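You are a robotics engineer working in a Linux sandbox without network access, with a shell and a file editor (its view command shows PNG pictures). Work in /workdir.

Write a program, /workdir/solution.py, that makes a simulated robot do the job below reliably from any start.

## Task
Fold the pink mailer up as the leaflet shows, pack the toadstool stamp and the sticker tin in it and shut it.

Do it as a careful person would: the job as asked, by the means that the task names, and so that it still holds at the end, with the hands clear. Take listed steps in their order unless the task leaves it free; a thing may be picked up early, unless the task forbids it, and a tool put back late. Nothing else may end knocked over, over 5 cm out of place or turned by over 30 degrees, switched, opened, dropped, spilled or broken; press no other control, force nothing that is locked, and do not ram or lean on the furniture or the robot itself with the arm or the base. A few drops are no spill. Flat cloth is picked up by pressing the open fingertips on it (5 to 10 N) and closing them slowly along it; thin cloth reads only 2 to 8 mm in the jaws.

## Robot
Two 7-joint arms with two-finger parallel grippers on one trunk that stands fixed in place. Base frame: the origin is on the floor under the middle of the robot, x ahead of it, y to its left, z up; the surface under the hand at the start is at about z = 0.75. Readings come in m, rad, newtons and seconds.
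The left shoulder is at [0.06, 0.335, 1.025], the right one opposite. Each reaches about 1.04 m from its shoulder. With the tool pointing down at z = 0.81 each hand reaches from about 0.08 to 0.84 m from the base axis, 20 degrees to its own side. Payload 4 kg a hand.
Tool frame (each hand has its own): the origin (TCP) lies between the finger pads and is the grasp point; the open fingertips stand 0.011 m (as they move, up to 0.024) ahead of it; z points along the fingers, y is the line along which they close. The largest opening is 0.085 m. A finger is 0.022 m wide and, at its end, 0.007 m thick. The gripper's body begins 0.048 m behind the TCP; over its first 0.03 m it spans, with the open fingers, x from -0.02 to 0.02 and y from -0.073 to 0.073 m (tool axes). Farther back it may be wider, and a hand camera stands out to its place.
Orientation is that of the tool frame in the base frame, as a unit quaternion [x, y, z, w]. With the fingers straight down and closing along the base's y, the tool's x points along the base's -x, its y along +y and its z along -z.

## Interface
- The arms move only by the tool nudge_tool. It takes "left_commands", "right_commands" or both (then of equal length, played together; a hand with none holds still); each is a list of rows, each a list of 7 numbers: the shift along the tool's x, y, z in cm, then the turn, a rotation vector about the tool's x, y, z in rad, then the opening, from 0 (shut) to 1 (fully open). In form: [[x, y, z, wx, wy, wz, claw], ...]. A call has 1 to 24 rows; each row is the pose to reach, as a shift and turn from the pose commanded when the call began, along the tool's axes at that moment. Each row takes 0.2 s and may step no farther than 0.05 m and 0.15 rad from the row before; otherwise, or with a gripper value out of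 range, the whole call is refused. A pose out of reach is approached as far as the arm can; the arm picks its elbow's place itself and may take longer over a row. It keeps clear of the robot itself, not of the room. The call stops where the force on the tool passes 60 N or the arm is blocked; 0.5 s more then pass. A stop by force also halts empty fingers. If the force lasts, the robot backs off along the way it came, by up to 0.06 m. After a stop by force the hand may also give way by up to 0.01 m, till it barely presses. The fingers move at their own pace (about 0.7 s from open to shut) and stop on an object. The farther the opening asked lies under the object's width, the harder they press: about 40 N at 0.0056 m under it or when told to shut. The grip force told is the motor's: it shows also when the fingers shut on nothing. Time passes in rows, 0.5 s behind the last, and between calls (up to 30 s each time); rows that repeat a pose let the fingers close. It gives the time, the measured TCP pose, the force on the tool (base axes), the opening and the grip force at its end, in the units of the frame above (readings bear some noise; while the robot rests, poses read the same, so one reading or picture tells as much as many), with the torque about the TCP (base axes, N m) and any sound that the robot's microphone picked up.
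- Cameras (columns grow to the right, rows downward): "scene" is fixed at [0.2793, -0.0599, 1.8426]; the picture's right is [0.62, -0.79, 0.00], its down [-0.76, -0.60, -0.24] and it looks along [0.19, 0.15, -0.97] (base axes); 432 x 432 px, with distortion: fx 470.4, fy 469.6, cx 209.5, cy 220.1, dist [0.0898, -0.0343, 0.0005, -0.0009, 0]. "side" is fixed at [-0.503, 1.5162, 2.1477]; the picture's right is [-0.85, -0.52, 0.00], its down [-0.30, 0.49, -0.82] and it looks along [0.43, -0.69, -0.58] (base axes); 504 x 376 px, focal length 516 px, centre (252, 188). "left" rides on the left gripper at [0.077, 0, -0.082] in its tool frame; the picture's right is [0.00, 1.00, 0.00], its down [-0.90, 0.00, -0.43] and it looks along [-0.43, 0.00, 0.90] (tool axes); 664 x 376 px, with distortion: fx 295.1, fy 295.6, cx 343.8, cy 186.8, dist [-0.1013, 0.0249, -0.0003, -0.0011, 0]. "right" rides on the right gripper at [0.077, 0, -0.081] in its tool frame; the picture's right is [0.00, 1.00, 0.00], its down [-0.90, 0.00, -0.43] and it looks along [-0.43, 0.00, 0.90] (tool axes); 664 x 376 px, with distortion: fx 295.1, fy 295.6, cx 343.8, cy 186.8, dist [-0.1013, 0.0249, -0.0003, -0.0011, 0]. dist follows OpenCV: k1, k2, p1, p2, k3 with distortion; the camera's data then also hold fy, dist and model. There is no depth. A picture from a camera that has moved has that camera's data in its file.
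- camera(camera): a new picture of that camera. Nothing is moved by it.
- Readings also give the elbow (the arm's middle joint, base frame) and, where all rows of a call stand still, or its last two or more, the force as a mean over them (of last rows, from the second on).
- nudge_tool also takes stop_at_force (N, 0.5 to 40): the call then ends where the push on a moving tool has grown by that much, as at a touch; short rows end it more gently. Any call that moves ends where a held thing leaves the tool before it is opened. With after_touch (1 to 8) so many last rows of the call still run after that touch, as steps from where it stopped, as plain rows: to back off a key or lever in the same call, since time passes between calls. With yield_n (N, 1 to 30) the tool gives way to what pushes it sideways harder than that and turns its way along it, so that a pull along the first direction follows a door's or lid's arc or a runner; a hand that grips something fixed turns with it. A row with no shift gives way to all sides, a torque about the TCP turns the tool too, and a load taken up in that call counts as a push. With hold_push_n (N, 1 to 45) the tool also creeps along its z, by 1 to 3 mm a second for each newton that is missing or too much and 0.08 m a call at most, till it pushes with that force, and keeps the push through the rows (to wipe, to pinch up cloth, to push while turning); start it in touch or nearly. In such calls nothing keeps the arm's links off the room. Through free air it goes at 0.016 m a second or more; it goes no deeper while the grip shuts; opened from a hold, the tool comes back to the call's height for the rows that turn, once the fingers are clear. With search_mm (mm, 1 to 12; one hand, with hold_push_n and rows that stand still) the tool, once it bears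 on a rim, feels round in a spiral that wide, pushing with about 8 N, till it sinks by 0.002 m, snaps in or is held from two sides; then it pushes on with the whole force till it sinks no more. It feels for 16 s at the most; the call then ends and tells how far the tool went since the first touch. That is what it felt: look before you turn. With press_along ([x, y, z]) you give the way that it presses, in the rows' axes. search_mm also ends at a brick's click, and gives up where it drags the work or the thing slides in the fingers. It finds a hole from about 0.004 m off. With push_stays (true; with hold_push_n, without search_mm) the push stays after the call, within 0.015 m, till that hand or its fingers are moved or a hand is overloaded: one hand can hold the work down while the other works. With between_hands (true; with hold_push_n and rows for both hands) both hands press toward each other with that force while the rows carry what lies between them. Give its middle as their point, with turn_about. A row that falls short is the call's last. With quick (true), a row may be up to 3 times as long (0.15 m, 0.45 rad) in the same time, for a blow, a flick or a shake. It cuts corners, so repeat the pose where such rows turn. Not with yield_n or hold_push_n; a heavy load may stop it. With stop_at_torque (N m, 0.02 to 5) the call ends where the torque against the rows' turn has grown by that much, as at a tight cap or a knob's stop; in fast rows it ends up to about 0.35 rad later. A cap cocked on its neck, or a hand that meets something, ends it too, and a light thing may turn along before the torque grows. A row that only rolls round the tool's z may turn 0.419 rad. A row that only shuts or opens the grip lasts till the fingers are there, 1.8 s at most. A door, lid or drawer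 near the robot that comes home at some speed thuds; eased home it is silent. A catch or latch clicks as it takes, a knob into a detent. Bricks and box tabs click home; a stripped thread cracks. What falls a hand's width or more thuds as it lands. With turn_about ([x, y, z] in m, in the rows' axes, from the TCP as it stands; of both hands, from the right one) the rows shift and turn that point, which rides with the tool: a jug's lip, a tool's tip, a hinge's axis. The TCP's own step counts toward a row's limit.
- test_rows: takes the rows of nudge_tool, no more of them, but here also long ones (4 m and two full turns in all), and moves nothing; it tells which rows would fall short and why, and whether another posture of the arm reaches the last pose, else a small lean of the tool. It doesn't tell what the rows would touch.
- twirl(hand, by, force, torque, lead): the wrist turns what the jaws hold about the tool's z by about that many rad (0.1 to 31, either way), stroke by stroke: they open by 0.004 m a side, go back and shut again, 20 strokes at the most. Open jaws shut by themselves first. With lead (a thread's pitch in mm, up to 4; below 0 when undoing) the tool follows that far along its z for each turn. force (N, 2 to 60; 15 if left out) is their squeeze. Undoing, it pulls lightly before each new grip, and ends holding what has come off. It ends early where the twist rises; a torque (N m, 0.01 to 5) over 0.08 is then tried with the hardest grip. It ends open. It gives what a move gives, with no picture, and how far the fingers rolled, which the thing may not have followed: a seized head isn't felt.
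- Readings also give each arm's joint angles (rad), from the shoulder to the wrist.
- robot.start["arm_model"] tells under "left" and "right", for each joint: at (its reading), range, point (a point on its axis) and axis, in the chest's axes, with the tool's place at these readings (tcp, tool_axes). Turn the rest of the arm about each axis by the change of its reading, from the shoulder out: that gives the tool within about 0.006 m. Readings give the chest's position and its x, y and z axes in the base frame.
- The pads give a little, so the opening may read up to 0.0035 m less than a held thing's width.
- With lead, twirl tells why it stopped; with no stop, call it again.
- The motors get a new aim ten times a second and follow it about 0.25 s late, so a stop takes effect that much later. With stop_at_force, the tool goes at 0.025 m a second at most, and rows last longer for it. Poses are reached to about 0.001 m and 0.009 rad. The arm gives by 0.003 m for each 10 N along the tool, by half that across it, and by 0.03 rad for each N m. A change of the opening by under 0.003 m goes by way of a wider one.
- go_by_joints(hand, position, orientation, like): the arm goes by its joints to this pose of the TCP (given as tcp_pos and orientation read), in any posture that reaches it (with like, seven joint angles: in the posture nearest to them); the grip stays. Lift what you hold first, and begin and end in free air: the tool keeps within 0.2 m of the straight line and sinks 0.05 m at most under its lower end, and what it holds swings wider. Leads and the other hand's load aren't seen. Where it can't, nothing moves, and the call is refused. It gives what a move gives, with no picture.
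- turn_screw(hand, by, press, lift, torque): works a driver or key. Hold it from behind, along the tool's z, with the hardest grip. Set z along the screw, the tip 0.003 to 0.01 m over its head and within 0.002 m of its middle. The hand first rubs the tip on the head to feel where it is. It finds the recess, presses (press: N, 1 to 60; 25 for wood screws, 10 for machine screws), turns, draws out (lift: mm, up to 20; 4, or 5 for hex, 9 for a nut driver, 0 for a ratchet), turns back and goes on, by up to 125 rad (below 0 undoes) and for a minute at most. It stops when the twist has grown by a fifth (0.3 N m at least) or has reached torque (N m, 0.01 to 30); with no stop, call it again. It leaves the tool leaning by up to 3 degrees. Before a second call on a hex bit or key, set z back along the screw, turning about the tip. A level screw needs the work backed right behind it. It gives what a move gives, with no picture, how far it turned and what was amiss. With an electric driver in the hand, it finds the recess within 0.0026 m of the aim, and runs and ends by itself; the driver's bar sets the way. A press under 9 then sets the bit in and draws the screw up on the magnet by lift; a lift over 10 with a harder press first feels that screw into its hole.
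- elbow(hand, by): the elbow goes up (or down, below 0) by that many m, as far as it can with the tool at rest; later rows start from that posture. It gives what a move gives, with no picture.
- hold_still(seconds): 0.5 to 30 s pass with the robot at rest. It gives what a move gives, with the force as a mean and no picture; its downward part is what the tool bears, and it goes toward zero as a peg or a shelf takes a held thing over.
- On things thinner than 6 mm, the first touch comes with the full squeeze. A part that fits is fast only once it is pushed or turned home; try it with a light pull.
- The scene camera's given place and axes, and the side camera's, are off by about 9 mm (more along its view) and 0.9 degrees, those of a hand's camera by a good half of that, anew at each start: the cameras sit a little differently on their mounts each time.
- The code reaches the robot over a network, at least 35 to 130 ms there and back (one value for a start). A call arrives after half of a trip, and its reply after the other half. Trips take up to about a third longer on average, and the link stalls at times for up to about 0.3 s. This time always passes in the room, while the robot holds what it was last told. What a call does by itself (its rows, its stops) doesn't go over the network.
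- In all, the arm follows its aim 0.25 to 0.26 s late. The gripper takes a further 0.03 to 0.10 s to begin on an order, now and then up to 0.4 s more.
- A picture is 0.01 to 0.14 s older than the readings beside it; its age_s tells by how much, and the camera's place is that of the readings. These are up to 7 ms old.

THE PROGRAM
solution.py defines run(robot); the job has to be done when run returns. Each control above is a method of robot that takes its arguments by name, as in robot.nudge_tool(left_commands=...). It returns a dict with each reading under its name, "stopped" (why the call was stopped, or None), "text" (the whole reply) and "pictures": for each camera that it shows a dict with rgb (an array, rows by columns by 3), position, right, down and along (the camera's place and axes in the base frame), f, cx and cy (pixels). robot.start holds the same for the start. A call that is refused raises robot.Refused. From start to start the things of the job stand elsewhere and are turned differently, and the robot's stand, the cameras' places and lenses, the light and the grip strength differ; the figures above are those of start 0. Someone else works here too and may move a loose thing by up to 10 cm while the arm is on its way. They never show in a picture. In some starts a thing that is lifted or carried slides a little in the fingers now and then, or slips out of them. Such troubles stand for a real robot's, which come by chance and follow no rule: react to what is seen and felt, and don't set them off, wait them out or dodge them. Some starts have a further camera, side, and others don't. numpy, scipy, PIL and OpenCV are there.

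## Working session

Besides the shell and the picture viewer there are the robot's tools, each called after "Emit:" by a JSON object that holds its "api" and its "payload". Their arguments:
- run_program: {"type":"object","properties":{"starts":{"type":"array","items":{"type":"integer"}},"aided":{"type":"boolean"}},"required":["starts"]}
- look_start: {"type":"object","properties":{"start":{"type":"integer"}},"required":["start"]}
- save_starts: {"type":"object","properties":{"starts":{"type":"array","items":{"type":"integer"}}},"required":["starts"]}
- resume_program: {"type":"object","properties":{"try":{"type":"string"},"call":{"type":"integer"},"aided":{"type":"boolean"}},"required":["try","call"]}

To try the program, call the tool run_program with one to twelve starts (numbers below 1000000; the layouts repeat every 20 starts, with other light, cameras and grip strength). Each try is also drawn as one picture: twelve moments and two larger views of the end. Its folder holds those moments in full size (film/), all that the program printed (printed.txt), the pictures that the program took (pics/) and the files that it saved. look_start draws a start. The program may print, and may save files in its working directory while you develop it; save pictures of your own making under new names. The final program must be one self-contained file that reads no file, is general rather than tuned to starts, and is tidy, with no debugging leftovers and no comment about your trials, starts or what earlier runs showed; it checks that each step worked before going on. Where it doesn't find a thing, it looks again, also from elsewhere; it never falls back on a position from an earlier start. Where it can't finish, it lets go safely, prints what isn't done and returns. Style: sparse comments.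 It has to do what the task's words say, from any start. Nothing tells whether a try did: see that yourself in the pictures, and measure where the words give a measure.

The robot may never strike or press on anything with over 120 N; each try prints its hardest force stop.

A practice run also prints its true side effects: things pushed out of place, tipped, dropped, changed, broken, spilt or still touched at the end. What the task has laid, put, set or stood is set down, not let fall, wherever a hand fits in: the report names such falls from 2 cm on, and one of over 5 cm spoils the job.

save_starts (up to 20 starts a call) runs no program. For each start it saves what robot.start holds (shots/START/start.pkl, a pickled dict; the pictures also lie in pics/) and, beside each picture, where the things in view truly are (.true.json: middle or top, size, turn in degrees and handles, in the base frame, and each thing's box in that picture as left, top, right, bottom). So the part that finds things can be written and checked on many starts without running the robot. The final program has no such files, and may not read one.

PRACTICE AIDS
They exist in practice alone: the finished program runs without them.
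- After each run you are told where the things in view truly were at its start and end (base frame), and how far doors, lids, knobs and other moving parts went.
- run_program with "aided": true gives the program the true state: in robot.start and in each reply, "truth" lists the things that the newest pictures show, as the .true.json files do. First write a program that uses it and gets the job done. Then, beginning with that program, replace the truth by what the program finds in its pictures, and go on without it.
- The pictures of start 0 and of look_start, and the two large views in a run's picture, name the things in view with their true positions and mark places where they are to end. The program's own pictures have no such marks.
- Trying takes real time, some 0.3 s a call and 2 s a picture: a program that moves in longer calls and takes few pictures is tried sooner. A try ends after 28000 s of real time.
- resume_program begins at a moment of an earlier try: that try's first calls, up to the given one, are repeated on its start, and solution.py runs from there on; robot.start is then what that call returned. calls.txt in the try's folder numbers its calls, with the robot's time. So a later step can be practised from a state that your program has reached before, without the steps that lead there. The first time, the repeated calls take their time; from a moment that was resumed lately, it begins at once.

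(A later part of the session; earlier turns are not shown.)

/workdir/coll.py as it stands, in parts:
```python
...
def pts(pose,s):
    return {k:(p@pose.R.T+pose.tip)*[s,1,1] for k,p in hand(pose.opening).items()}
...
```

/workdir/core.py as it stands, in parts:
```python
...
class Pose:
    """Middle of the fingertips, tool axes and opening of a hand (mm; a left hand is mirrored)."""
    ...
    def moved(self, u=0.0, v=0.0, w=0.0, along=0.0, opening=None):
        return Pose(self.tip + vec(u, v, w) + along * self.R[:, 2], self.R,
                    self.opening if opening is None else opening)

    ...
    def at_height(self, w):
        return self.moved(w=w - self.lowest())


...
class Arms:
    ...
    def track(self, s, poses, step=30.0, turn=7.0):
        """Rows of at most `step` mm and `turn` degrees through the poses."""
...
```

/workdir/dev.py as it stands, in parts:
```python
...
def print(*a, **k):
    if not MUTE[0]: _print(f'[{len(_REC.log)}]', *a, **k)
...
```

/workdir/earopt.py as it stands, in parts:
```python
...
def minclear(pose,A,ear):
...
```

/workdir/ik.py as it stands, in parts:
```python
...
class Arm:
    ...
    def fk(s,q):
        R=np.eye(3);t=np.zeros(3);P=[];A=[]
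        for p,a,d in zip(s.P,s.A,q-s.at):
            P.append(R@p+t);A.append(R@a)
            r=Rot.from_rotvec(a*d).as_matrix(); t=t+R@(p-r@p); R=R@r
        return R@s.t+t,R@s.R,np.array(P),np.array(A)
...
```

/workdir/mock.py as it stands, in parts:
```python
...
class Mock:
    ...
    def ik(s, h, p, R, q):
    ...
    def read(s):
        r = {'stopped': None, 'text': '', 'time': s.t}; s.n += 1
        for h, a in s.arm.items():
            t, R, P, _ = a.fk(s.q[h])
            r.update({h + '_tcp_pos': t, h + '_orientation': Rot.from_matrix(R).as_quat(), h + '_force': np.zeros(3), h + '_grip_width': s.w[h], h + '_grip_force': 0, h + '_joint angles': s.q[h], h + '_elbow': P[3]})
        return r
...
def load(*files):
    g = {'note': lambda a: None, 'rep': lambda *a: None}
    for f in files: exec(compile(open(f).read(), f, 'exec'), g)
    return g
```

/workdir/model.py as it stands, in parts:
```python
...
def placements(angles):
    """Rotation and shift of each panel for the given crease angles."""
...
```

```bash
cd /workdir && cat model.py dbg.py fold.py exp.py
```

```text
# The mailer's blank in mm: the base's middle is the origin, the lid lies toward +v.
CARD = 3.0
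HALF_WIDTH, HALF_DEPTH, WALL = 88.3, 53.5, 59.0
EAR_HINGE, WING_HINGE, LID_HINGE, TUCK_HINGE, TUCK_END = 85.3, 77.5, 112.5, 216.0, 268.8
TOP_HINGE, INNER_HINGE, INNER_END = 147.3, 153.8, 213.0
FRONT, BACK = -1, 1


def blank_panels():
    """name: (parent, outward direction, distance of the crease, outline)"""
    def both(half, flip):
        return half + [tuple(np.multiply(p, flip)) for p in half[::-1]]

    notch = [(10.5 * cs(a)[0], 10.5 * cs(a)[1] - LID_HINGE) for a in (0, 36, 72)]
    corner = [(50.3 + 22 * cs(a)[0], TUCK_END - 22 + 22 * cs(a)[1]) for a in (0, 30, 60, 90)]
    ear = [(EAR_HINGE, 57), (131, 57), (134.5, 61), (134.5, 95), (110, 108.8), (EAR_HINGE, 110.7)]
    wing = [(WING_HINGE, 115), (85, 116), (93, 119.5), (101, 125.5), (109, 133.5), (117, 143.5),
            (127, 159), (127, 191.5), (WING_HINGE, 209)]
    outer = [(HALF_WIDTH, HALF_DEPTH), (93, 55), (TOP_HINGE, 55)]
    inner = [(INNER_HINGE, 50.5), (211.3, 48), (211.3, 38), (213.8, 37), (213.8, 19.5), (211.3, 18.5)]
    panels = {
        'base': (None, W, 0, both([(HALF_WIDTH, -HALF_DEPTH), (HALF_WIDTH, HALF_DEPTH)], (-1, 1))),
        ('wall', FRONT): ('base', -V, HALF_DEPTH, both([(85.4, -HALF_DEPTH), (85.4, -LID_HINGE)] + notch, (-1, 1))),
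        ('wall', BACK): ('base', V, HALF_DEPTH, both([(85.4, HALF_DEPTH), (85.4, LID_HINGE)], (-1, 1))),
        'lid': (('wall', BACK), V, LID_HINGE, both([(WING_HINGE, LID_HINGE), (WING_HINGE, TUCK_HINGE)], (-1, 1))),
        'tuck': ('lid', V, TUCK_HINGE, both([(72.3, TUCK_HINGE)] + corner, (-1, 1))),
    }
    for s in (RIGHT, LEFT):
        for e in (FRONT, BACK):
            panels['ear', s, e] = ('wall', e), s * U, EAR_HINGE, np.multiply(ear, (s, e))
        panels['wing', s] = 'lid', s * U, WING_HINGE, np.multiply(wing, (s, 1))
        panels['outer', s] = 'base', s * U, HALF_WIDTH, np.multiply(both(outer, (1, -1)), (s, 1))
        panels['top', s] = (('outer', s), s * U, TOP_HINGE,
                            np.multiply(both([(TOP_HINGE, 55), (INNER_HINGE, 50.5)], (1, -1)), (s, 1)))
        panels['inner', s] = ('top', s), s * U, INNER_HINGE, np.multiply(both(inner, (1, -1)), (s, 1))
    return {name: (*p[:3], np.c_[p[3], np.full(len(p[3]), CARD / 2)]) for name, p in panels.items()}


PANELS = blank_panels()


def placements(angles):
    """Rotation and shift of each panel for the given crease angles."""
    placed = {'base': (np.eye(3), np.zeros(3))}
    for name, (parent, outward, distance, _) in PANELS.items():
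        if parent:
            R, t = placed[parent]
            if angles.get(name):
                turn = rot(np.cross(outward, W), angles[name])
                crease = outward * distance + W * CARD / 2
                R, t = R @ turn, t + R @ (crease - turn @ crease)
            placed[name] = R, t
    return placed

np.set_printoptions(precision=2, suppress=True, linewidth=160)
KNOWN = ('stopped', 'text', 'time', 'tcp_pos', 'orientation', '_force', 'torque', 'grip_width', 'joint angles', 'elbow', 'chest', 'truth', 'pictures', 'joints allow', 'mean force')
def note(a):
    for k, v in a.reading.items():
        if not any(x in k for x in KNOWN) and v != 'row 1': print('  !!', k[:30], str(v)[:150])
    if a.reading['stopped']: print('  STOP', a.reading['stopped'][:120])
def truth(r):
    return {t['name'].replace('pink mailer ', ''): t for t in r.get('truth', [])}
def angles(r):
    T = truth(r); m = T.get('pink mailer')
    return (f"{m['centre'][0]*1000:.0f},{m['centre'][1]*1000:.0f} {m['yaw']+90:.0f} t{m['tilt']} " if m else '') + ' '.join(f"{''.join(w[0] for w in k.split())}={t['now']:.0f}" for k, t in sorted(T.items()) if 'now' in t and abs(t['now']) > 0.9)
def true_frame(r):
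    T = truth(r); m = T['pink mailer']; yaw = m['yaw'] + 90
    d = [vec(*T['right ' + k]['centre']) - T['left ' + k]['centre'] for k in ('inner wall', 'outer wall', 'wall top', 'back ear', 'front ear', 'lid wing')
         if 'right ' + k in T and 'left ' + k in T and abs(T['right ' + k]['now'] - T['left ' + k]['now']) < 3]
    if d:
        d = np.sum(d, 0); y = np.degrees(np.arctan2(d[1], d[0])) + 90
        if abs((y - yaw + 180) % 360 - 180) < 1: yaw = yaw + (y - yaw + 180) % 360 - 180
    return Frame(*m['centre'][:2], 0.75, yaw)
def where(a):
    r = a.robot.camera(camera='scene'); f = true_frame(r)
    print('where', f.origin[:2].round(3).tolist(), round(f.turn, 1), angles(r)); return f
def rep(a, s, tag, joints=False):
    p = a.measured(s)
    print(tag, NAME[s][0], p.tip.round(1), 'F', a.force(s).round(1), angles(a.reading), *( [np.round(a.reading[NAME[s] + '_joint angles'], 1), a.reading[NAME[s] + '_elbow']] if joints else []))


def stand_by(arms):
    frame, arms.frame = arms.frame, Frame(0.46, 0, arms.frame.origin[2])
    arms.move_both({s: [arms.aimed(s).moved(w=max(0, 150 - arms.aimed(s).tip[2]) / 2),
                        Pose((260, 0, 230), (8, 5, 100))] for s in NAME})
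    for s in NAME:
        arms.straighten(s)
    arms.frame = frame


def frames_between(a, b, reach=130.0, step=15.0):
    n = int((np.linalg.norm(b.origin - a.origin) * 1000 + reach * np.radians(abs(b.turn - a.turn))) / step) + 1
    return [Frame(*(a.origin + t * (b.origin - a.origin)), a.turn + t * (b.turn - a.turn))
            for t in np.arange(1, n + 1) / n]


def slide_flat(arms, goal):
    """Slides the flat blank with a fingertip in each notch between ear and wing."""
    def notch(s, u=114.0, v=120.5, w=-0.5):
        return Pose((u, v, w), (0, 0, 110 - s * arms.frame.turn))

    arms.move_both({s: [notch(s, 140, 129, 140), notch(s, 140, 129, 20)] for s in NAME})
    arms.move_both({s: [notch(s, 140, 129), notch(s)] for s in NAME}, step=6, rest=2); rep(arms, 1, 'notch', True); rep(arms, -1, 'notch', True)
    tracks = {s: [] for s in NAME}
    for arms.frame in frames_between(arms.frame, goal):
        for s in NAME:
            tracks[s].append(arms.from_pose(s, notch(s)))
    arms.play(tracks, rest=2); rep(arms, 1, 'slid')
    arms.move_both({s: [notch(s, 123, 123), notch(s, 123, 123, 60)] for s in NAME})
    stand_by(arms)


def hold(arms, s, u, v, lean, force=28.0):
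    """Presses the card straight down on the table."""
    pose = Pose((u, v, 0), lean).at_height(CARD)
    arms.move(s, pose.moved(along=-110), pose.moved(along=-15))
    pose = pose.moved(*pose.R[:2, 2] * -force / 4, -1.5 - force / 3)
    arms.move(s, pose, step=5, rest=3)
    for _ in range(3):
        error = arms.force(s) - force * W
        rep(arms, s, 'hold', _ == 0)
        if np.linalg.norm(error[:2]) < 0.1 * force and abs(error[2]) < 0.2 * force:
            break
        pose = pose.moved(*np.clip(error * vec(0.5, 0.5, 0.33), -5, 5))
        arms.move(s, pose, rest=3)


def let_go(arms, s, distance=100.0):
    pose = arms.measured(s).at_height(CARD + 5)
    pose = Pose(pose.tip, arms.aimed(s).R, arms.opening[s])
    arms.move(s, pose, pose.moved(along=-distance))


class Flap:
    """Hand poses at a flap that turns up about a crease of the base."""
    GAP = 51.0

    def __init__(self, outward, crease, length, azimuth, lean, push):
        self.n, self.e = outward, np.cross(W, outward)
        self.crease, self.length, self.lean, self.push = crease, length, lean, push
        self.upright = attitude(0, 0, azimuth)

    def point(self, angle, radius, outside=0.0):
        c, s = cs(angle)
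        return self.n * (self.crease + radius * c + outside * s) + W * (CARD / 2 + radius * s - outside * c)

    def pose(self, at, lean, margin=0.0, gap=GAP, yaw=0.0, roll=0.0, finger=0):
        """The fingers' side touches `at`, `margin` above their tips."""
        R = rot(self.e, lean) @ rot(W, yaw) @ rot(self.n, roll) @ self.upright
        aside = finger * (gap / 2 + 7) * self.e
        return Pose(at + aside, R, gap, self.upright.T @ (aside - 11 * self.n + margin * W))

    def at_edge(self, radius, yaw, roll):
        return self.pose(self.point(0, radius), 0, yaw=yaw, roll=roll, finger=np.sign(yaw)).at_height(-0.8)


def lift_flap(arms, s, flap, until=45.0):
    """One fingertip raises the flat flap's edge by friction, then the other gets under it."""
    start = flap.at_edge(flap.length + 7, 4, 0)
    arms.move(s, start.moved(w=100), start.moved(w=15))
    arms.move(s, start, step=4, rest=2); rep(arms, s, 'down', True)
    radius = flap.length - flap.push * 0.6
    for _ in range(4):
        arms.move(s, flap.at_edge(radius, 4, 0), step=3, rest=3); rep(arms, s, f'in {flap.length - radius:.1f}')
        missing = flap.push - arms.force(s) @ flap.n
        if abs(missing) < 0.2 * flap.push:
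            break
        radius -= missing * 0.6
    give = (flap.push - missing) * 0.6
    arms.move(s, *[flap.at_edge(radius - roll / 15, 4, roll) for roll in np.linspace(1, 7.5, 7)],
              *[flap.at_edge(radius - 0.5, yaw, 7.5) for yaw in (2, 0, -2, -4)], rest=2); rep(arms, s, 'yaw')
    path = []
    for height in np.r_[9.5:23:1.5]:
        k = min(1, (height - 8) / 6)
        lean = min(flap.lean, 2.6 * (height - 8))
        path.append(flap.pose(flap.point(np.degrees(np.arcsin(height / flap.length)), radius + give * lean / 70),
                              lean, 8, yaw=4 * (k - 1), roll=7.5 * (1 - k), finger=-1))
    arms.move(s, *path, rest=2); rep(arms, s, 'ramp', True)
    angles = np.linspace(np.degrees(np.arcsin(25 / flap.length)), until, int(flap.length / 20) + 4)
    arms.move(s, *[flap.pose(flap.point(a, flap.length - 2), flap.lean, 8 + a / 5) for a in angles], rest=2); rep(arms, s, 'up', True)


def sweep(flap, way, gap=Flap.GAP):
    """Poses along (angle, radius, lean) marks; the fingers push the edge first, later the face."""
    way = np.array(way, float)
    poses = []
    for angle in np.linspace(way[0, 0], way[-1, 0], int(abs(way[-1, 0] - way[0, 0]) / 6) + 2):
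        radius, lean = (np.interp(angle, way[:, 0], way[:, i]) for i in (1, 2))
        if angle + lean < 90:
            poses.append(flap.pose(flap.point(angle, flap.length, CARD / 2), lean, flap.length - radius, gap))
        else:
            poses.append(flap.pose(flap.point(angle, radius, CARD / 2), lean, 0, gap))
    return poses


BACK_FLAP = Flap(V, HALF_DEPTH, TUCK_END - HALF_DEPTH, 180, 35, 4.0)
FRONT_FLAP = Flap(-V, HALF_DEPTH, WALL, 180, 32, 8.0)


def start_wall(arms, s, e):
    flap = BACK_FLAP if e == BACK else FRONT_FLAP
    L = flap.length
    hold(arms, -s, 10, -20 * e if e == BACK else -5, (15, -20, 40) if e == BACK else (30, 0, 90), 25 if e == BACK else 32)
    lift_flap(arms, s, flap)
    path = sweep(flap, [(22, L - 18, flap.lean), (50, L - 20, flap.lean), (95, L - 20, 25)])
    arms.move(s, *path[5:], rest=2); rep(arms, s, '95')
    arms.move(s, *path[::-1], path[0].moved(*flap.n * 10), path[0].moved(*flap.n * 10, along=-40)); rep(arms, s, 'off')
    let_go(arms, -s)


def overfold_wall(arms, s, e, rest):
    flap = BACK_FLAP if e == BACK else FRONT_FLAP
    L = flap.length
    hold(arms, -s, *((134, -25, (40, 0, 60), 20) if e == BACK else (112, 25, (40, 0, 95), 34)))
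    if e == BACK:
        way = [(rest - 12, L - 22, 30), (100, L - 25, 25), (120, 150, 20), (132, 90, 15), (135, 47, 15)]
    else:
        way = [(rest - 15, L - 18, 30), (80, L - 14, 25), (135, 47, 0)]
    path = [p.moved(u=22 * e) for p in sweep(flap, way, 0)]
    arms.move(s, path[0].moved(*flap.n * 8, along=-40), path[0].moved(*flap.n * 8))
    arms.move(s, *path, step=18, rest=2); rep(arms, s, '135', True)
    low = flap.pose(flap.point(146, 50, CARD / 2), 0, gap=0).moved(u=10 if e == BACK else -20)
    for depth in (12, 21, 27):
        arms.move(s, low.moved(w=-depth), step=3, rest=2); rep(arms, s, depth)
        if arms.force(s)[2] > 30:
            break
    back = [p for p in path[::-1] if (p.tip @ flap.n < flap.point(60, L) @ flap.n + 11)]
    arms.move(s, *back, back[-1].moved(along=-60)); rep(arms, s, 'off')
    let_go(arms, -s)
    stand_by(arms)


def slide_standing(arms, s, goal, angle):
    """Slides the mailer by its upright lid."""
    at = BACK_FLAP.point(angle, BACK_FLAP.length - 25)
    grip = Pose(at + vec(25, 0, -3), rot(U, angle - 90) @ attitude(25, 0, 90), FULL_OPENING)
    arms.move(s, grip.moved(u=120, along=-70), grip.moved(along=-60), grip)
    grip = grip.moved(opening=0)
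    arms.move(s, grip, rest=4); rep(arms, s, f'grip {arms.width(s):.1f}', True)
    track = []
    for arms.frame in frames_between(arms.frame, goal, 100):
        track.append(arms.from_pose(s, grip))
    arms.play({s: track}, rest=2); rep(arms, s, 'slid', True)
    arms.move(s, grip.moved(opening=60), rest=3)
    arms.move(s, grip.moved(along=-50, opening=60), grip.moved(u=150, along=-60))
    stand_by(arms)


EAR_LEANS = np.array([(0, 48, 20, 95), (45, 48, 5, 100), (90, 35, -12, 100), (135, 15, -25, 105), (172, 5, -26, 110)], float)


def at_back_ear(angle, back_off=0.0, radius=33.0):
    R = attitude(*(np.interp(angle, EAR_LEANS[:, 0], EAR_LEANS[:, i]) for i in (1, 2, 3)))
    c, s = cs(angle)
    along, push = vec(c, -s, 0), vec(-s, -c, 0)
    reach = 11 * abs(R[:, 0] @ push) + 7 * abs(R[:, 1] @ push) + CARD / 2 + back_off
    return Pose(vec(EAR_HINGE, HALF_DEPTH + 2.5, 0) + radius * along - reach * push, R).at_height(5)


def fold_back_ear(arms, s):
    start = at_back_ear(0, 16)
    arms.move(s, start.moved(along=-90, w=50), start.moved(along=-25))
    arms.move(s, start, step=8); rep(arms, s, 'start', True)
    for a, b in ((0, 90), (100, 150), (160, 180)):
        arms.move(s, *[at_back_ear(x) for x in np.arange(a, b + 1, 10)], rest=2); rep(arms, s, b, True)
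    arms.move(s, *[at_back_ear(x) for x in np.arange(165, 69, -15)], at_back_ear(70).moved(along=-100)); rep(arms, s, 'off')


def crimp(arms, s, hinge, way, R, radius, pinch, gap=60.0):
    """One finger sweeps a flap round its upright crease toward way * v, then both pinch it onto its panel."""
    half = 11 * abs(R[0, 0])
    def pose(angle, back_off=0.0):
        c, n = cs(angle)
        along, push = vec(c, way * n, 0), vec(-n, way * c, 0)
        finger = hinge + radius * along - (half * n + 3.5 * abs(c) + CARD / 2 + back_off) * push
        return Pose(finger - way * (gap / 2 + 3.5) * V, R, gap)
    start = pose(0, 20)
    arms.move(s, start.moved(along=-110), start); rep(arms, s, 'start', True)
    arms.move(s, *[pose(a) for a in range(0, 91, 15)], rest=2); rep(arms, s, '90', True)
    arms.move(s, *[pose(a) for a in (105, 120, 135)], rest=2); rep(arms, s, '135')
    shut = Pose(hinge + vec(-radius, way * (pinch / 2 - CARD / 2), 0), R, pinch)
    arms.move(s, shut, step=3, rest=3); rep(arms, s, f'pinch {arms.width(s):.1f}', True)
    arms.move(s, pose(135), step=4)
    arms.move(s, pose(110), pose(85), pose(70), pose(70).moved(along=-100)); rep(arms, s, 'off')


def fold_front_ear(arms, s):
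    crimp(arms, s, vec(EAR_HINGE, -HALF_DEPTH, 20), 1, attitude(0, 0, -90), 32, 8)


SIDE_FLAP = Flap(U, HALF_WIDTH, INNER_END - HALF_WIDTH, 90, 35, 4.0)


def start_side(arms, s):
    flap, L = SIDE_FLAP, SIDE_FLAP.length
    lift_flap(arms, s, flap)
    path = sweep(flap, [(25, L - 18, flap.lean), (50, L - 20, flap.lean), (92, L - 20, 25)])
    arms.move(s, *path[5:], rest=2); rep(arms, s, '92', True)
    arms.move(s, *path[::-1], path[0].moved(u=10), path[0].moved(u=10, along=-40)); rep(arms, s, 'off')


def roll_side(arms, s, rest):
    gap = 66.0
    def finger(u, w, lean, edge=-7.0):
        """The inner fingertip's back edge (-7) or pad edge (0) at (u, w)."""
        R = attitude(lean, 0, 180)
        return Pose(vec(u, -3, w) + rot(V, lean) @ U * (gap / 2 - edge), R, gap)
    flap, L = SIDE_FLAP, SIDE_FLAP.length
    path = [finger(*(flap.point(a, L, CARD / 2) - rot(V, 10) @ W * 16)[::2], 10) for a in np.arange(rest - 14, 80, 7)]
    arms.move(s, path[0].moved(u=10, w=50), path[0].moved(u=10))
    path += [finger(*flap.point(a, 104, CARD / 2)[::2], 10) for a in (84, 92)]
    arms.move(s, *path, rest=2); rep(arms, s, '92', True)
    for part in ((12, 24, 36), (48, 60), (72, 84, 96)):
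        arms.move(s, *[finger(86 - 43 * cs(a)[1] + 2 * cs(a)[0], 61 + 43 * cs(a)[0] + 2 * cs(a)[1], 10 - a / 20) for a in part], rest=2); rep(arms, s, part[-1], True)
    arms.move(s, finger(50, 45, 4, 0), step=8, rest=2); rep(arms, s, 'down')
    arms.move(s, finger(52, 28, 2, 0), step=8, rest=2); rep(arms, s, 'down')
    for g, u in ((40, 74), (28, 78), (18, 82), (10, 85), (0, 85)):
        arms.move(s, Pose((u, -3, 26), (0, 0, 180), g), step=3, rest=3); rep(arms, s, f'shut {arms.width(s):.1f}')

def ang(arms, name, default):
    T = truth(arms.robot.camera(camera='scene'))
    return T[name]['now'] if name in T else default

def run(robot):
    arms = Arms(robot, Frame(0.426, -0.031, 0.75, -2.2))
    stand_by(arms)
    slide_flat(arms, Frame(0.41, 0.05, 0.75, -60))
    arms.frame = where(arms)
    start_wall(arms, RIGHT, BACK)
    arms.frame = where(arms)
    T = truth(robot.camera(camera='scene'))
    overfold_wall(arms, RIGHT, BACK, 45)
    arms.frame = where(arms)
    slide_standing(arms, RIGHT, Frame(0.47, 0, 0.75, 0), ang(arms, 'back wall', 82))
    arms.frame = where(arms)
    start_wall(arms, RIGHT, FRONT)
    arms.frame = where(arms)
    overfold_wall(arms, RIGHT, FRONT, 45)
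    arms.frame = where(arms)
    for s in (RIGHT, LEFT):
        hold(arms, -s, 18, 0, (30, 0, 90), 25)
        for e in (BACK, FRONT):
            fold_ear(arms, s, e)
        let_go(arms, -s)
        stand_by(arms)
        arms.frame = where(arms)
```

```bash
cd /workdir && cat mock.py mtest.py coll.py earopt.py dev.py tools.py
```

```text
import sys, pickle, inspect, numpy as np
from scipy.spatial.transform import Rotation as Rot
from ik import Arm
class Mock:
    class Refused(Exception): pass
    def __init__(s, start=5):
        s.start = pickle.load(open(f'shots/{start}/start.pkl', 'rb')); s.t = 0; s.n = 0
        s.arm = {h: Arm(s.start['arm_model'][h], np.array(s.start['chest position'])) for h in ('left', 'right')}
        s.q = {h: np.array(s.start[h + '_joint angles']) for h in s.arm}; s.w = {h: .085 for h in s.arm}
    def ik(s, h, p, R, q):
        a = s.arm[h]
        for i in range(8):
            t, Rt, P, A = a.fk(q); J = np.vstack([np.cross(A, t - P).T, A.T]); e = np.r_[p - t, Rot.from_matrix(R @ Rt.T).as_rotvec()]
            if np.abs(e).max() < 1e-5: break
            w = np.ones(7)
            for k in range(3):
                dq = (J * w).T @ np.linalg.solve((J * w) @ J.T + 1e-5 * np.eye(6), e)
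                bad = (q + dq < a.rng[:, 0] - 1e-4) & (q <= a.rng[:, 0] + 1e-4) | (q + dq > a.rng[:, 1] + 1e-4) & (q >= a.rng[:, 1] - 1e-4)
                if not bad.any(): break
                w[bad] = 0
            q = np.clip(q + np.clip(dq, -.3, .3), *a.rng.T)
        return q, np.abs(e[:3]).max() > .003 or np.abs(e[3:]).max() > .03
    def read(s):
        r = {'stopped': None, 'text': '', 'time': s.t}; s.n += 1
        for h, a in s.arm.items():
            t, R, P, _ = a.fk(s.q[h])
            r.update({h + '_tcp_pos': t, h + '_orientation': Rot.from_matrix(R).as_quat(), h + '_force': np.zeros(3), h + '_grip_width': s.w[h], h + '_grip_force': 0, h + '_joint angles': s.q[h], h + '_elbow': P[3]})
        return r
    def who(s): return '/'.join(f'{f.function}:{f.lineno}' for f in inspect.stack()[2:][::-1] if f.function not in ('play', 'move', 'move_both', '<module>', 'run', 'raise_elbow', 'who'))[-60:]
    def nudge_tool(s, **k):
        for key, rows in k.items():
            if not key.endswith('commands'): continue
            h = key[:-9]; a = s.arm[h]; t, R, _, _ = a.fk(s.q[h]); Q = []; E = []; short = False; rows = np.array(rows)
            D = np.diff(np.vstack([np.zeros(7), rows]), axis=0); Rs = Rot.from_rotvec(np.vstack([np.zeros(3), rows[:, 3:6]]))
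            if np.linalg.norm(D[:, :3], axis=1).max() > 5 or (Rs[:-1].inv() * Rs[1:]).magnitude().max() > .15: print('REFUSED', s.who(), np.linalg.norm(D[:, :3], axis=1).max())
            for r in rows:
                s.q[h], bad = s.ik(h, t + R @ r[:3] / 100, R @ Rot.from_rotvec(r[3:6]).as_matrix(), s.q[h]); short |= bad
                Q.append(s.q[h]); E.append(a.fk(s.q[h])[2][3])
            Q = np.array(Q); E = np.array(E) * [1, 1 if h == 'left' else -1, 1]; s.w[h] = rows[-1, 6] * .0854
            m = [x for x, c in ((f'SHORT', short), (f'q6={Q[:,5].min():.2f}', Q[:, 5].min() < .2), (f'q6={Q[:,5].max():.2f}', Q[:, 5].max() > 1.9), (f'q4={Q[:,3].max():.2f}', Q[:, 3].max() > 2.35), (f'q4={Q[:,3].min():.2f}', Q[:, 3].min() < .45),
                 (f'q7={abs(Q[:,6]).max():.2f}', abs(Q[:, 6]).max() > 2.9), (f'ey={E[:,1].min():.2f}', E[:, 1].min() < .1), (f'ey={E[:,1].max():.2f}', E[:, 1].max() > .48)) if c]
            if m: print(' ', s.n, h[0], s.who(), *m)
        s.t += .2 * len(rows) + .6
        return s.read()
    def elbow(s, hand, by):
        a = s.arm[hand]; q = s.q[hand]; t, R, P, _ = a.fk(q); z0 = P[3, 2]
        for i in range(200):
            _, _, P, A = a.fk(q); J = np.vstack([np.cross(A, t - P).T, A.T]); n = np.linalg.svd(J)[2][-1]
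            g = np.cross(A[:3], P[3] - P[:3])[:, 2] @ n[:3] * np.sign(by)
            if abs(g) < .004 or abs(P[3, 2] - z0) > abs(by): break
            q2 = q + .02 * np.sign(g) * n
            if (q2 < a.rng[:, 0]).any() or (q2 > a.rng[:, 1]).any(): break
            q = s.ik(hand, t, R, q2)[0]
        s.q[hand] = q; s.t += 2; print('  elbow', hand, s.who(), q.round(1)); return s.read()
    def go_by_joints(s, hand, position, orientation, like):
        q = np.array(like, float)
        for i in range(6): q = s.ik(hand, np.array(position), Rot.from_quat(orientation).as_matrix(), q)[0]
        s.q[hand] = q; s.t += 3; return s.read()
def load(*files):
    g = {'note': lambda a: None, 'rep': lambda *a: None}
    for f in files: exec(compile(open(f).read(), f, 'exec'), g)
    return g
from mock import *
g=load('core.py','model.py','fold.py'); globals().update(g)
X=float(sys.argv[1]); Y=float(sys.argv[2]) if len(sys.argv)>2 else 0
m=Mock(); arms=Arms(m,Frame(0.41,0.05,0.75,-52))
stand_by(arms); print(m.q, arms.reading['left_elbow'])
start_wall(arms,1,BACK); overfold_wall(arms,1,BACK,45)
slide_standing(arms,1,Frame(X,Y,.75,0),85)
start_wall(arms,1,FRONT); overfold_wall(arms,1,FRONT,45)
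s=1
hold(arms, -s, 18, 0, (30, 0, 90), 25)
fold_back_ear(arms,s); fold_front_ear(arms,s)
let_go(arms,-s); stand_by(arms)
hold(arms, -s, 18, 0, (30, 0, 90), 25)
start_side(arms,s); roll_side(arms,s,45); print(m.t)
exec(open('core.py').read()); exec(open('model.py').read())
from scipy.spatial import cKDTree
def box(x,y,d,h=4):
    g=[np.linspace(a,b,max(2,int(abs(b-a)/h)+1)) for a,b in (x,y,d)]
    P=np.array(np.meshgrid(*g)).reshape(3,-1).T
    k=np.any([(P[:,i]==g[i][0])|(P[:,i]==g[i][-1]) for i in range(3)],0)
    return P[k]*[1,1,-1]
def cyl(r,d):
    a,z=np.meshgrid(np.linspace(0,6.283,60),np.arange(d[0],d[1],6)); return np.c_[r*np.cos(a.ravel()),r*np.sin(a.ravel()),-z.ravel()]
_c={}
def hand(o):
    o=round(o)
    if o not in _c:
        g=o/2; t=tip_length(o); H={}
        two=lambda *b:np.vstack([p*[1,k,1] for p in b for k in (1,-1)])
        H['pad']=two(box((-11,11),(g,g+7),(0,22),2))
        H['finger']=two(box((-11,11),(g,g+12),(22,38),3),box((-13.5,13.5),(g,g+22),(38,46)),box((-13.5,13.5),(g,g+33),(46,60)))
        H['link']=two(box((-19.5,19.5),(g/2,48+g*.55),(60,t+58)),box((-19.5,19.5),(0,63+g*.2),(t+58,t+82)))
        H['body']=np.vstack([box((-33,33),(-42,42),(t+70,t+135),6),cyl(46,(t+135,t+310))])
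        H['cam']=np.vstack([box((62,97),(-21,21),(t+74,t+108),5),box((40,68),(-45,45),(t+140,t+185),6)])
        _c[o]=H
    return _c[o]
def pts(pose,s):
    return {k:(p@pose.R.T+pose.tip)*[s,1,1] for k,p in hand(pose.opening).items()}
def fill(poly,h=2.5):
    lo,hi=poly[:,:2].min(0),poly[:,:2].max(0)
    G=np.array(np.meshgrid(np.arange(lo[0],hi[0],h),np.arange(lo[1],hi[1],h))).reshape(2,-1).T
    c=poly[:,:2].astype('f4'); G=G[[cv2.pointPolygonTest(c,tuple(map(float,g)),False)>=0 for g in G]]
    E=np.vstack([np.linspace(a,b,int(np.linalg.norm(a-b)/h)+2) for a,b in zip(poly,np.roll(poly,1,0))])
    return np.vstack([np.c_[G,np.full(len(G),1.5)],E])
TREE={n:cKDTree(fill(p[3])) for n,p in PANELS.items()}
def nm(n): return n if isinstance(n,str) else n[0]+''.join('+' if k>0 else '-' for k in n[1:])
def clear(pose,s,angles,lim=10):
    out={}
    for k,P in pts(pose,s).items():
        if P[:,2].min()<lim and k!='pad': out[k+'/table']=P[:,2].min()
        for n,(R,t) in placements(angles).items():
            d=TREE[n].query((P-t)@R,distance_upper_bound=lim+2)[0].min()-1.5
            if d<lim: out[k+'/'+nm(n)]=d
    return ' '.join(f'{k}:{d:.0f}' for k,d in out.items())
def hands(a,b):
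    return cKDTree(np.vstack(list(pts(a,1).values()))).query(np.vstack(list(pts(b,-1).values())))[0].min().round()
import pickle
_st=pickle.load(open('shots/5/start.pkl','rb'))
_L=Linkage(_st['arm_model']['right'],vec(*_st['chest position']))
def joints(pose,x):
    "right-arm joints with the elbow on top"
    A=Arms.__new__(Arms); A.frame=Frame(x,0,0.75); p,R,_=A.from_pose(1,pose)
    w=p-R[:,2]*0.3095-_L.points[1]; q=vec(np.arctan2(w[1],w[0]),.7,0,1.7,0,.8,attitude_angles(pose.R)[2]/57.3-.5)
    for i in range(60):
        t,now,P,X=_L.forward(q); J=np.vstack([np.cross(X,t-P).T,X.T]); J[:,2]=0
        e=np.r_[p-t,Rotation.from_matrix(R@now.T).as_rotvec()]; q=q+np.clip(J.T@np.linalg.solve(J@J.T+1e-4*np.eye(6),e),-.3,.3)
    return q[3:].round(1)
exec(open('coll.py').read())
import itertools,sys
def ear_pose(e,phi,att,r=33):
    c,s=cs(phi); d=vec(c,-e*s,0); t=vec(-s,-e*c,0); R=attitude(*att)
    h=11*abs(R[:,0]@t)+7*abs(R[:,1]@t)+1.5
    return Pose(vec(EAR_HINGE,e*(HALF_DEPTH+1.5),0)+r*d-h*t,R).at_height(5)
def minclear(pose,A,ear):
    best=99;who=''
    for k,P in pts(pose,1).items():
        if k=='pad': P=P[::4]
        for n,(R,t) in A.items():
            if n=='base' or (n[0] in('outer','top','inner')) or (len(n)>1 and n[0] in ('ear','wing') and n[1]<0) or (k=='pad' and n[0] in ('ear','wall')): continue
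            d=TREE[n].query((P[::2]-t)@R,distance_upper_bound=25)[0].min()-1.5
            if k=='finger' and n==ear: d*=2
            if d<best: best,who=d,k+'/'+nm(n)
    return best,who
if __name__=='__main__':
  for e in (1,-1):
    for phi in (0,45,90,135,172):
        A=placements({('wall',1):82,('wall',-1):82,('ear',1,e):phi,('ear',1,1):phi if e==1 else 92})
        res=[]
        for att in itertools.product((0,15,30,45),(-30,-20,-10,0,10,20),(30,60,90,120,150,175)):
            c,w=minclear(ear_pose(e,phi,att),A,('ear',1,e)); res.append((min(c,12)-0.04*abs(att[0])-0.06*abs(att[1])-0.01*abs(att[2]-120),att,round(c),w))
        res.sort(reverse=True); print(e,phi,[(r[1],r[2]) for r in res[:6]])


# ---- development harness ----
import pickle, os, traceback
class Rec:
    def __init__(s, robot):
        s.r = robot; s.Refused = robot.Refused; s.log = []; s.old = []; s.start = robot.start
        if REPLAY:
            d = pickle.load(open(f'/workdir/runs/{REPLAY[0]}/log.pkl', 'rb'))
            s.start = d['start']; s.old = d['log'][:REPLAY[1]]
    def __getattr__(s, name):
        def call(**kw):
            i = len(s.log)
            if i < len(s.old):
                n, k, r = s.old[i]
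                if n != name: raise RuntimeError(f'replay mismatch at {i + 1}: {n} vs {name}')
                if i == len(s.old) - 1: MUTE[0] = False
            else:
                try: r = getattr(s.r, name)(**kw)
                except s.Refused as e: r = 'refused: ' + str(e)
            s.log.append((name, kw, r))
            if isinstance(r, str): raise s.Refused(r)
            return r
        return call
MUTE = [bool(REPLAY)]
_print = print
def print(*a, **k):
    if not MUTE[0]: _print(f'[{len(_REC.log)}]', *a, **k)
_run = run
def run(robot):
    global _REC
    _REC = Rec(robot)
    try: _run(_REC)
    except Exception: _print(traceback.format_exc()[-1200:])
    finally: pickle.dump({'start': _REC.start, 'log': _REC.log}, open('log.pkl', 'wb'))
import cv2, numpy as np, pickle, json, glob
def up(p,out,s=3,box=None):
    im=cv2.imread(p)
    if box: im=im[box[1]:box[3],box[0]:box[2]]
    cv2.imwrite(out,cv2.resize(im,None,fx=s,fy=s,interpolation=cv2.INTER_CUBIC))
def mont(ps,out,cols=4,s=1.0,lab=None):
    ims=[cv2.imread(p) if isinstance(p,str) else p for p in ps]
    ims=[cv2.resize(i,None,fx=s,fy=s,interpolation=cv2.INTER_AREA if s<1 else cv2.INTER_CUBIC) for i in ims]
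    h=max(i.shape[0] for i in ims);w=max(i.shape[1] for i in ims)
    rows=(len(ims)+cols-1)//cols
    M=np.zeros((rows*h,cols*w,3),np.uint8)
    for k,i in enumerate(ims):
        i=i.copy()
        cv2.putText(i,str(lab[k] if lab else k),(3,16),0,0.55,(0,255,255),2)
        M[k//cols*h:k//cols*h+i.shape[0],k%cols*w:k%cols*w+i.shape[1]]=i
    cv2.imwrite(out,M)
```

```bash
cd /workdir && ls runs/ runs/021_start5 runs/021_start5/film && cat runs/021_start5/printed.txt | tail -50; ls start0/pics
```

```text
runs/:
002_start5
003_start5
004_start5
005_start5
006_start5
007_start5
008_start5
009_start5
010_start5
011_start5
012_start5
013_start5
014_start5
015_start5
016_start5
017_start5
018_start5
019_start5
020_start5
021_start5

runs/021_start5:
calls.txt
film
film.png
log.pkl
pics
printed.txt
solution.py

runs/021_start5/film:
00_52s.png
01_69s.png
02_81s.png
03_100s.png
04_119s.png
05_137s.png
06_158s.png
07_170s.png
08_204s.png
09_240s.png
10_268s.png
11_286s.png
[61] where [0.468, 0.001] 0.4 468,1 0 t0 bw=84 fw=44 lbe=-12
[65] hold l [119.6  25.6   8.8] F [ 6.  -4.  26.7] 469,0 0 t0 bw=84 fw=44 lbe=-11 lwt=1 [-0.3  0.9 -0.5  1.9 -0.7  0.5  2.4] [0.3699, 0.4465, 1.2871]
[66] hold l [119.5  25.6   8.8] F [ 1.9 -1.7 29.6] 469,0 0 t0 bw=84 fw=44 lbe=-11 lwt=1
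[68] 135 r [-22.4 -33.4  37.5] F [-0.4 -3.2  1.5] 470,0 1 t0 bw=84 fw=131 lbe=-11 lwt=1 [ 0.5  0.8 -0.5  1.6  0.4  0.9  2.1] [0.3328, -0.1996, 1.3195]
[69] 9 r [-22.1 -25.9  30.1] F [ 3.  -6.7 15.3] 470,0 1 t0 bw=84 fw=143 lbe=-11 lfe=-12 lwt=1 rbe=-11 rfe=-11
[70] 18 r [-22.5 -23.6  26.8] F [ 3.6 -6.2 22.7] 470,0 1 t0 bw=84 fw=148 lbe=-11 lfe=-24 lwt=1 rbe=-11 rfe=-24
[71] off r [ -21.3 -121.1   82.1] F [ 0.1 -0.  -0.7] 470,0 1 t0 bw=84 fw=82 lbe=-11 lfe=-8 lwt=1 rfe=-8
[74] where [0.47, 0.0] 0.9 470,0 1 t0 lbe=-11 lfe=-8 lwt=1 rbe=-11 rfe=-8
[76] hold l [23.4  0.7  7.5] F [ 5.3 -3.3 18.3] 470,0 1 t0 bw=82 fw=82 lbe=-11 lfe=-8 lwt=1 rbe=-11 rfe=-8 [ 0.   0.8 -0.4  1.9 -0.5  0.3  1.7] [0.3672, 0.3253, 1.3103]
[77] hold l [23.5  0.7  7.4] F [ 1.5 -1.8 21.1] 470,0 1 t0 bw=82 fw=82 lbe=-11 lfe=-8 lwt=1 rbe=-11 rfe=-8
[79] start r [118.4  82.2  15.3] F [ 0.1 -0.  -0.2] 470,0 1 t0 bw=82 fw=82 lbe=-11 lfe=-8 lwt=1 rbe=-11 [-0.1  1.1 -0.2  1.2 -0.6  1.3  2.8] [0.4371, -0.378, 1.2035]
[80] 90 r [95.5 23.1 12. ] F [ 0.7 -0.1  0.1] 470,0 1 t0 bw=82 fw=82 lbe=-11 lfe=-8 rbe=89 rfe=-8 [-0.4  0.9 -0.7  2.1 -0.6  0.1  3.1] [0.3693, -0.4542, 1.2826]
[81] 150 r [62.6 27.3 11.5] F [ 0.9 -0.6  0.1] 470,0 1 t0 bw=78 fw=82 lbe=-11 lfe=-8 lwt=1 rbe=144 rfe=-8 [ 0.3  0.7 -0.2  2.1 -0.4 -0.1  2.7] [0.3084, -0.2455, 1.3546]
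[82] 170 r [55.5 35.6 10.7] F [ 0.2 -0.6  0.3] 470,0 1 t0 bw=76 fw=82 lbe=-11 lfe=-8 lwt=1 rbe=164 rfe=-8 [ 0.6  0.7  0.1  2.  -0.4  0.1  2.7] [0.281, -0.1855, 1.3525]
[83] 180 r [54.6 38.6 11. ] F [ 0.2 -0.6  0.4] 470,0 1 t0 bw=75 fw=82 lbe=-11 lfe=-8 lwt=1 rbe=169 rfe=-8 [ 0.6  0.7  0.1  2.  -0.4  0.1  2.7] [0.2774, -0.1806, 1.352]
[86] off r [172.6  24.   90.6] F [-0.2  1.  -0.2] 470,0 1 t0 bw=75 fw=81 lbe=-11 lfe=-8 lwt=1 rbe=93
[87]   !! right hand out of reach, appro row 6 (row 6: joint 4 at its end (1 is at the shoulder); short by 0.026 m and 0.105 rad)
[88] start r [ 147.1 -104.6   99.2] F [-1.   0.1  0.3] 470,0 1 t0 bw=75 fw=81 lbe=-11 lfe=-8 lwt=1 rbe=93 rfe=-8 [-0.3  0.3 -0.8  2.5  2.4  0.1 -0.1] [0.1809, -0.3741, 1.4241]
[89] 90 r [125.6 -42.6  96.8] F [-0.  -0.1  0. ] 470,0 1 t0 bw=75 fw=81 lbe=-11 lfe=-8 lwt=1 rbe=93 rfe=-8 [-0.4  0.6 -0.6  2.   2.6 -0.6 -0.2] [0.2868, -0.419, 1.3702]
[90] 150 r [ 92.  -47.3  98.3] F [ 0.5 -0.1  0.2] 470,0 1 t0 bw=75 fw=81 lbe=-11 lfe=-8 lwt=1 rbe=93 rfe=-8 [-0.   0.6 -0.4  1.8  2.8 -0.9 -0.3] [0.305, -0.3461, 1.3679]
[91] 170 r [ 83.3 -57.6  98.3] F [-0.   0.4 -0.4] 470,0 1 t0 bw=75 fw=81 lbe=-11 lfe=-8 lwt=1 rbe=93 rfe=-8 [ 0.2  0.6 -0.2  1.7  2.8 -1.  -0.4] [0.308, -0.2909, 1.3648]
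[92] 180 r [ 82.2 -60.4  98.5] F [-0.4  0.3  0.1] 470,0 1 t0 bw=75 fw=81 lbe=-11 lfe=-8 lwt=1 rbe=93 rfe=-8 [ 0.2  0.6 -0.2  1.7  2.8 -1.  -0.3] [0.307, -0.2826, 1.3647]
[93] off r [188.2 -50.4 178. ] F [0.8 0.1 0.3] 470,0 1 t0 bw=75 fw=81 lbe=-11 lfe=-8 lwt=1 rbe=93 rfe=-8
[96] where [0.47, 0.001] 0.9 470,1 1 t0 fw=81 lbe=-11 lfe=-8 lwt=1 rfe=-8
[98] hold r [ 48.2 -20.9  88.5] F [-0.2 -0.  -0.1] 470,1 1 t0 bw=75 fw=81 lfe=-8 rbe=93 rfe=-8 [ 0.1  0.6 -0.2  1.9  2.4 -0.7 -1.2] [0.3011, -0.3243, 1.3679]
[99] hold r [ 47.1 -21.2  83.3] F [0.1 0.1 0.2] 470,1 1 t0 bw=75 fw=81 lfe=-8 rbe=93 rfe=-8
[100] hold r [ 48.1 -21.8  77.8] F [-0.2  0.2 -0.1] 470,1 1 t0 bw=75 fw=81 lfe=-8 rbe=93 rfe=-8
[105] start l [118.3  81.8  15.1] F [0.4 0.  0.3] 470,1 1 t0 bw=75 fw=81 lbe=-11 lwt=1 rbe=93 rfe=-8 [-0.2  1.2 -0.4  1.3 -0.4  1.2  2.7] [0.4324, 0.4266, 1.1958]
[108] 90 l [97.7 21.8 11. ] F [0.6 0.3 1.4] 451,-28 23 t1 bw=74 fw=81 lbe=-12 low=2 lwt=1 rbe=93 rfe=-8 [-0.4  0.9 -0.7  2.1 -0.5  0.1  3. ] [0.3678, 0.464, 1.2816]
[109] 150 l [62.  27.6  9.8] F [ 0.2 -0.4 -0.1] 454,-85 28 t0 bw=82 fw=81 lbe=-11 lfe=-8 llw=2 lwt=1 rbe=93 [ 0.4  0.7 -0.2  2.1 -0.4 -0.1  2.6] [0.3088, 0.2417, 1.3506]
[110] 170 l [54.4 35.2 10. ] F [ 0.3  0.  -0.2] 457,-103 27 t0 bw=83 fw=81 lbe=-11 lfe=-8 llw=2 lwt=1 rbe=93 [ 0.6  0.7  0.1  2.  -0.4  0.1  2.6] [0.2784, 0.1801, 1.3526]
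[111] 180 l [53.5 38.4 10.1] F [-0.1  0.1  0. ] 458,-105 27 t0 bw=83 fw=81 lbe=-11 lfe=-8 llw=2 lwt=1 rbe=93 [ 0.6  0.7  0.1  2.  -0.3  0.1  2.6] [0.2769, 0.1755, 1.3504]
[114] off l [171.5  23.   91.3] F [-0.3  0.2 -0.3] 458,-105 27 t0 bw=83 fw=81 lbe=-11 lfe=-8 llw=2 lwt=1 rbe=93
[115]   !! left hand out of reach, approa row 5 (row 5: joint 4 at its end (1 is at the shoulder); short by 0.006 m and 0.017 rad)
[116] start l [146.8 -95.9  95.5] F [-0.1 -0.3  0.4] 458,-105 27 t0 bw=83 fw=81 lbe=-11 lfe=-8 llw=2 lwt=1 rbe=93 [-0.5  0.5 -1.1  2.5  1.9  0.3  0.3] [0.2236, 0.4265, 1.397]
[118] 90 l [126.  -35.2  93. ] F [ 0.4 -0.1  0.2] 458,-105 27 t0 bw=83 fw=81 lbe=-11 lfe=-8 llw=2 lwt=1 rbe=93 [-0.4  0.7 -0.7  2.   2.7 -0.6 -0.3] [0.2924, 0.447, 1.3555]
[119] 150 l [ 92.4 -39.8  95.2] F [0.1 0.2 0.2] 458,-105 27 t0 bw=83 fw=81 lbe=-11 lfe=-8 llw=2 lwt=1 rbe=93 [-0.1  0.7 -0.4  1.8  2.8 -0.9 -0.3] [0.3099, 0.3501, 1.3622]
[120] 170 l [ 83.8 -49.4  97. ] F [-0.1  0.1  0. ] 458,-105 27 t0 bw=83 fw=81 lbe=-11 lfe=-8 llw=2 lwt=1 rbe=93 [ 0.1  0.7 -0.2  1.7  2.8 -1.  -0.4] [0.3151, 0.2987, 1.357]
[121] 180 l [ 82.  -51.5  97.1] F [ 0.2 -0.3  0.1] 458,-105 27 t0 bw=83 fw=81 lbe=-11 lfe=-8 llw=2 lwt=1 rbe=93 [ 0.2  0.7 -0.2  1.7  2.8 -1.  -0.4] [0.3141, 0.2931, 1.3595]
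[122] off l [191.2 -41.5 173.3] F [ 0.  -0.1 -0.3] 458,-105 27 t0 bw=83 fw=81 lbe=-11 lfe=-8 llw=2 lwt=1 rbe=93
[125] where [0.458, -0.105] 27.4 458,-105 27 t0 bw=83 fw=81 lfe=-8 llw=2 rbe=93 rfe=-8
000_left.json
000_left.png
000_right.json
000_right.png
000_scene.json
000_scene.png
000_side.json
000_side.png
```

View /workdir/start0/pics/000_side.png

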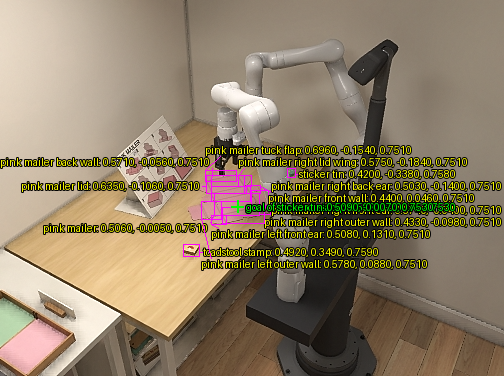

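```bash
cd /workdir && cat > earsearch.py <<'EOF'
exec(open('earopt.py').read().split("if __name__")[0])
from mock import Mock, load
import time
g=load('core.py','model.py','fold.py')
X=float(sys.argv[1]); seed=int(sys.argv[2])
m=Mock(); arms=g['Arms'](m,g['Frame'](X,0,0.75,0)); g['stand_by'](arms)
q0=m.q['right'].copy(); print(m.arm['right'].rng.T)
PH=[0,22,45,68,90,112,135,155,172]
PL={(phi,w):placements({('wall',1):w,('wall',-1):84,('ear',1,1):phi}) for phi in PH for w in (88,)}
HOLD=cKDTree(np.vstack(list(pts(Pose((30,-8,0),(35,0,90)).at_height(3),-1).values())))
def cost(M,verbose=False):
    g['EAR_LEANS'][:,1:]=M
    f=g['at_back_ear']; start=f(0,16)
    rows=arms.track(1,[start.moved(along=-90,w=50),start.moved(along=-25),start]+[f(x) for x in range(0,181,15)],step=50,turn=14)
    q=q0; Q=[];E=[];short=0
    for p,R,_ in rows:
        q,bad=m.ik('right',p,R,q); short+=bad; Q.append(q); E.append(m.arm['right'].fk(q)[2][3])
    Q=np.array(Q);E=np.array(E)
    c=short*20+60*max(0,.35-Q[:,5].min())+60*max(0,abs(Q[:,6]).max()-2.85)+60*max(0,Q[:,3].max()-2.3)+400*max(0,-E[:,1].min()-.45)+60*max(0,.6-Q[:,3].min())
    cl=[minclear(f(phi),PL[phi,88],('ear',1,1)) for phi in PH]
    hd=min(HOLD.query(np.vstack(list(pts(f(phi),1).values()))[::3])[0].min() for phi in (135,172))
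    c+=sum(max(0,10-x[0])**2/10 for x in cl)+max(0,15-hd)+0.004*np.abs(np.diff(M,axis=0)).sum()+0.02*np.abs(M[2:,0]).sum()
    if verbose: print(M.round().tolist(),round(c,1),'q6',Q[:,5].min().round(2),'q7',abs(Q[:,6]).max().round(2),'q4',Q[:,3].min().round(2),Q[:,3].max().round(2),'ey',E[:,1].min().round(2),E[:,1].max().round(2),[(round(a),b) for a,b in cl],round(hd))
    return c
M=np.array([(45,20,140),(45,5,135),(35,-10,145),(20,-20,155),(10,-18,165)],float); best=cost(M,True)
rng=np.random.default_rng(seed); t=time.time()
while time.time()-t<150:
    N=M.copy(); k=rng.integers(5); n=rng.integers(1,4); N[k:k+n]+=(rng.normal(size=3)*[5,4,10]*(rng.random(3)<.6)).round()
    c=cost(N)
    if c<best: M,best=N,c
cost(M,True)
EOF
(python3 earsearch.py 0.53 1 > v/e1.txt 2>&1 & python3 earsearch.py 0.50 2 > v/e2.txt 2>&1; wait); cat v/e1.txt v/e2.txt
```

```text
[[-3.05433 -2.19911 -3.05433  0.03491 -3.05433 -2.04204 -3.05433]
 [ 3.05433  2.19911  3.05433  2.53073  3.05433  2.04204  3.05433]]
[[45.0, 20.0, 140.0], [45.0, 5.0, 135.0], [35.0, -10.0, 145.0], [20.0, -20.0, 155.0], [10.0, -18.0, 165.0]] 69.6 q6 -0.02 q7 2.58 q4 0.66 1.97 ey -0.5 -0.2 [(10, 'finger/ear++'), (19, 'finger/ear++'), (12, 'link/wing+'), (-1, 'link/wing+'), (-1, 'link/wing+'), (10, 'link/wing+'), (11, 'finger/ear++'), (9, 'finger/ear++'), (7, 'link/lid')] 29
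[[39.0, 19.0, 146.0], [36.0, 13.0, 138.0], [24.0, -10.0, 168.0], [25.0, -9.0, 190.0], [9.0, -17.0, 181.0]] 18.0 q6 0.27 q7 2.75 q4 0.68 1.84 ey -0.45 -0.22 [(9, 'cam/wing+'), (13, 'cam/wing+'), (9, 'body/wing+'), (0, 'link/wing+'), (8, 'finger/ear++'), (9, 'finger/ear++'), (11, 'finger/ear++'), (9, 'finger/ear++'), (10, 'finger/wall+')] 28
[[-3.05433 -2.19911 -3.05433  0.03491 -3.05433 -2.04204 -3.05433]
 [ 3.05433  2.19911  3.05433  2.53073  3.05433  2.04204  3.05433]]
[[45.0, 20.0, 140.0], [45.0, 5.0, 135.0], [35.0, -10.0, 145.0], [20.0, -20.0, 155.0], [10.0, -18.0, 165.0]] 77.7 q6 -0.09 q7 2.6 q4 0.88 2.07 ey -0.51 -0.19 [(10, 'finger/ear++'), (19, 'finger/ear++'), (12, 'link/wing+'), (-1, 'link/wing+'), (-1, 'link/wing+'), (10, 'link/wing+'), (11, 'finger/ear++'), (9, 'finger/ear++'), (7, 'link/lid')] 29
[[39.0, 21.0, 148.0], [30.0, 22.0, 148.0], [27.0, -6.0, 176.0], [20.0, -9.0, 193.0], [0.0, -21.0, 188.0]] 20.2 q6 0.25 q7 2.7 q4 0.81 1.89 ey -0.45 -0.14 [(10, 'cam/wing+'), (9, 'cam/wing+'), (9, 'link/wing+'), (-1, 'link/wing+'), (8, 'body/wing+'), (9, 'finger/ear++'), (9, 'finger/ear++'), (9, 'finger/ear++'), (10, 'finger/wall+')] 16
```

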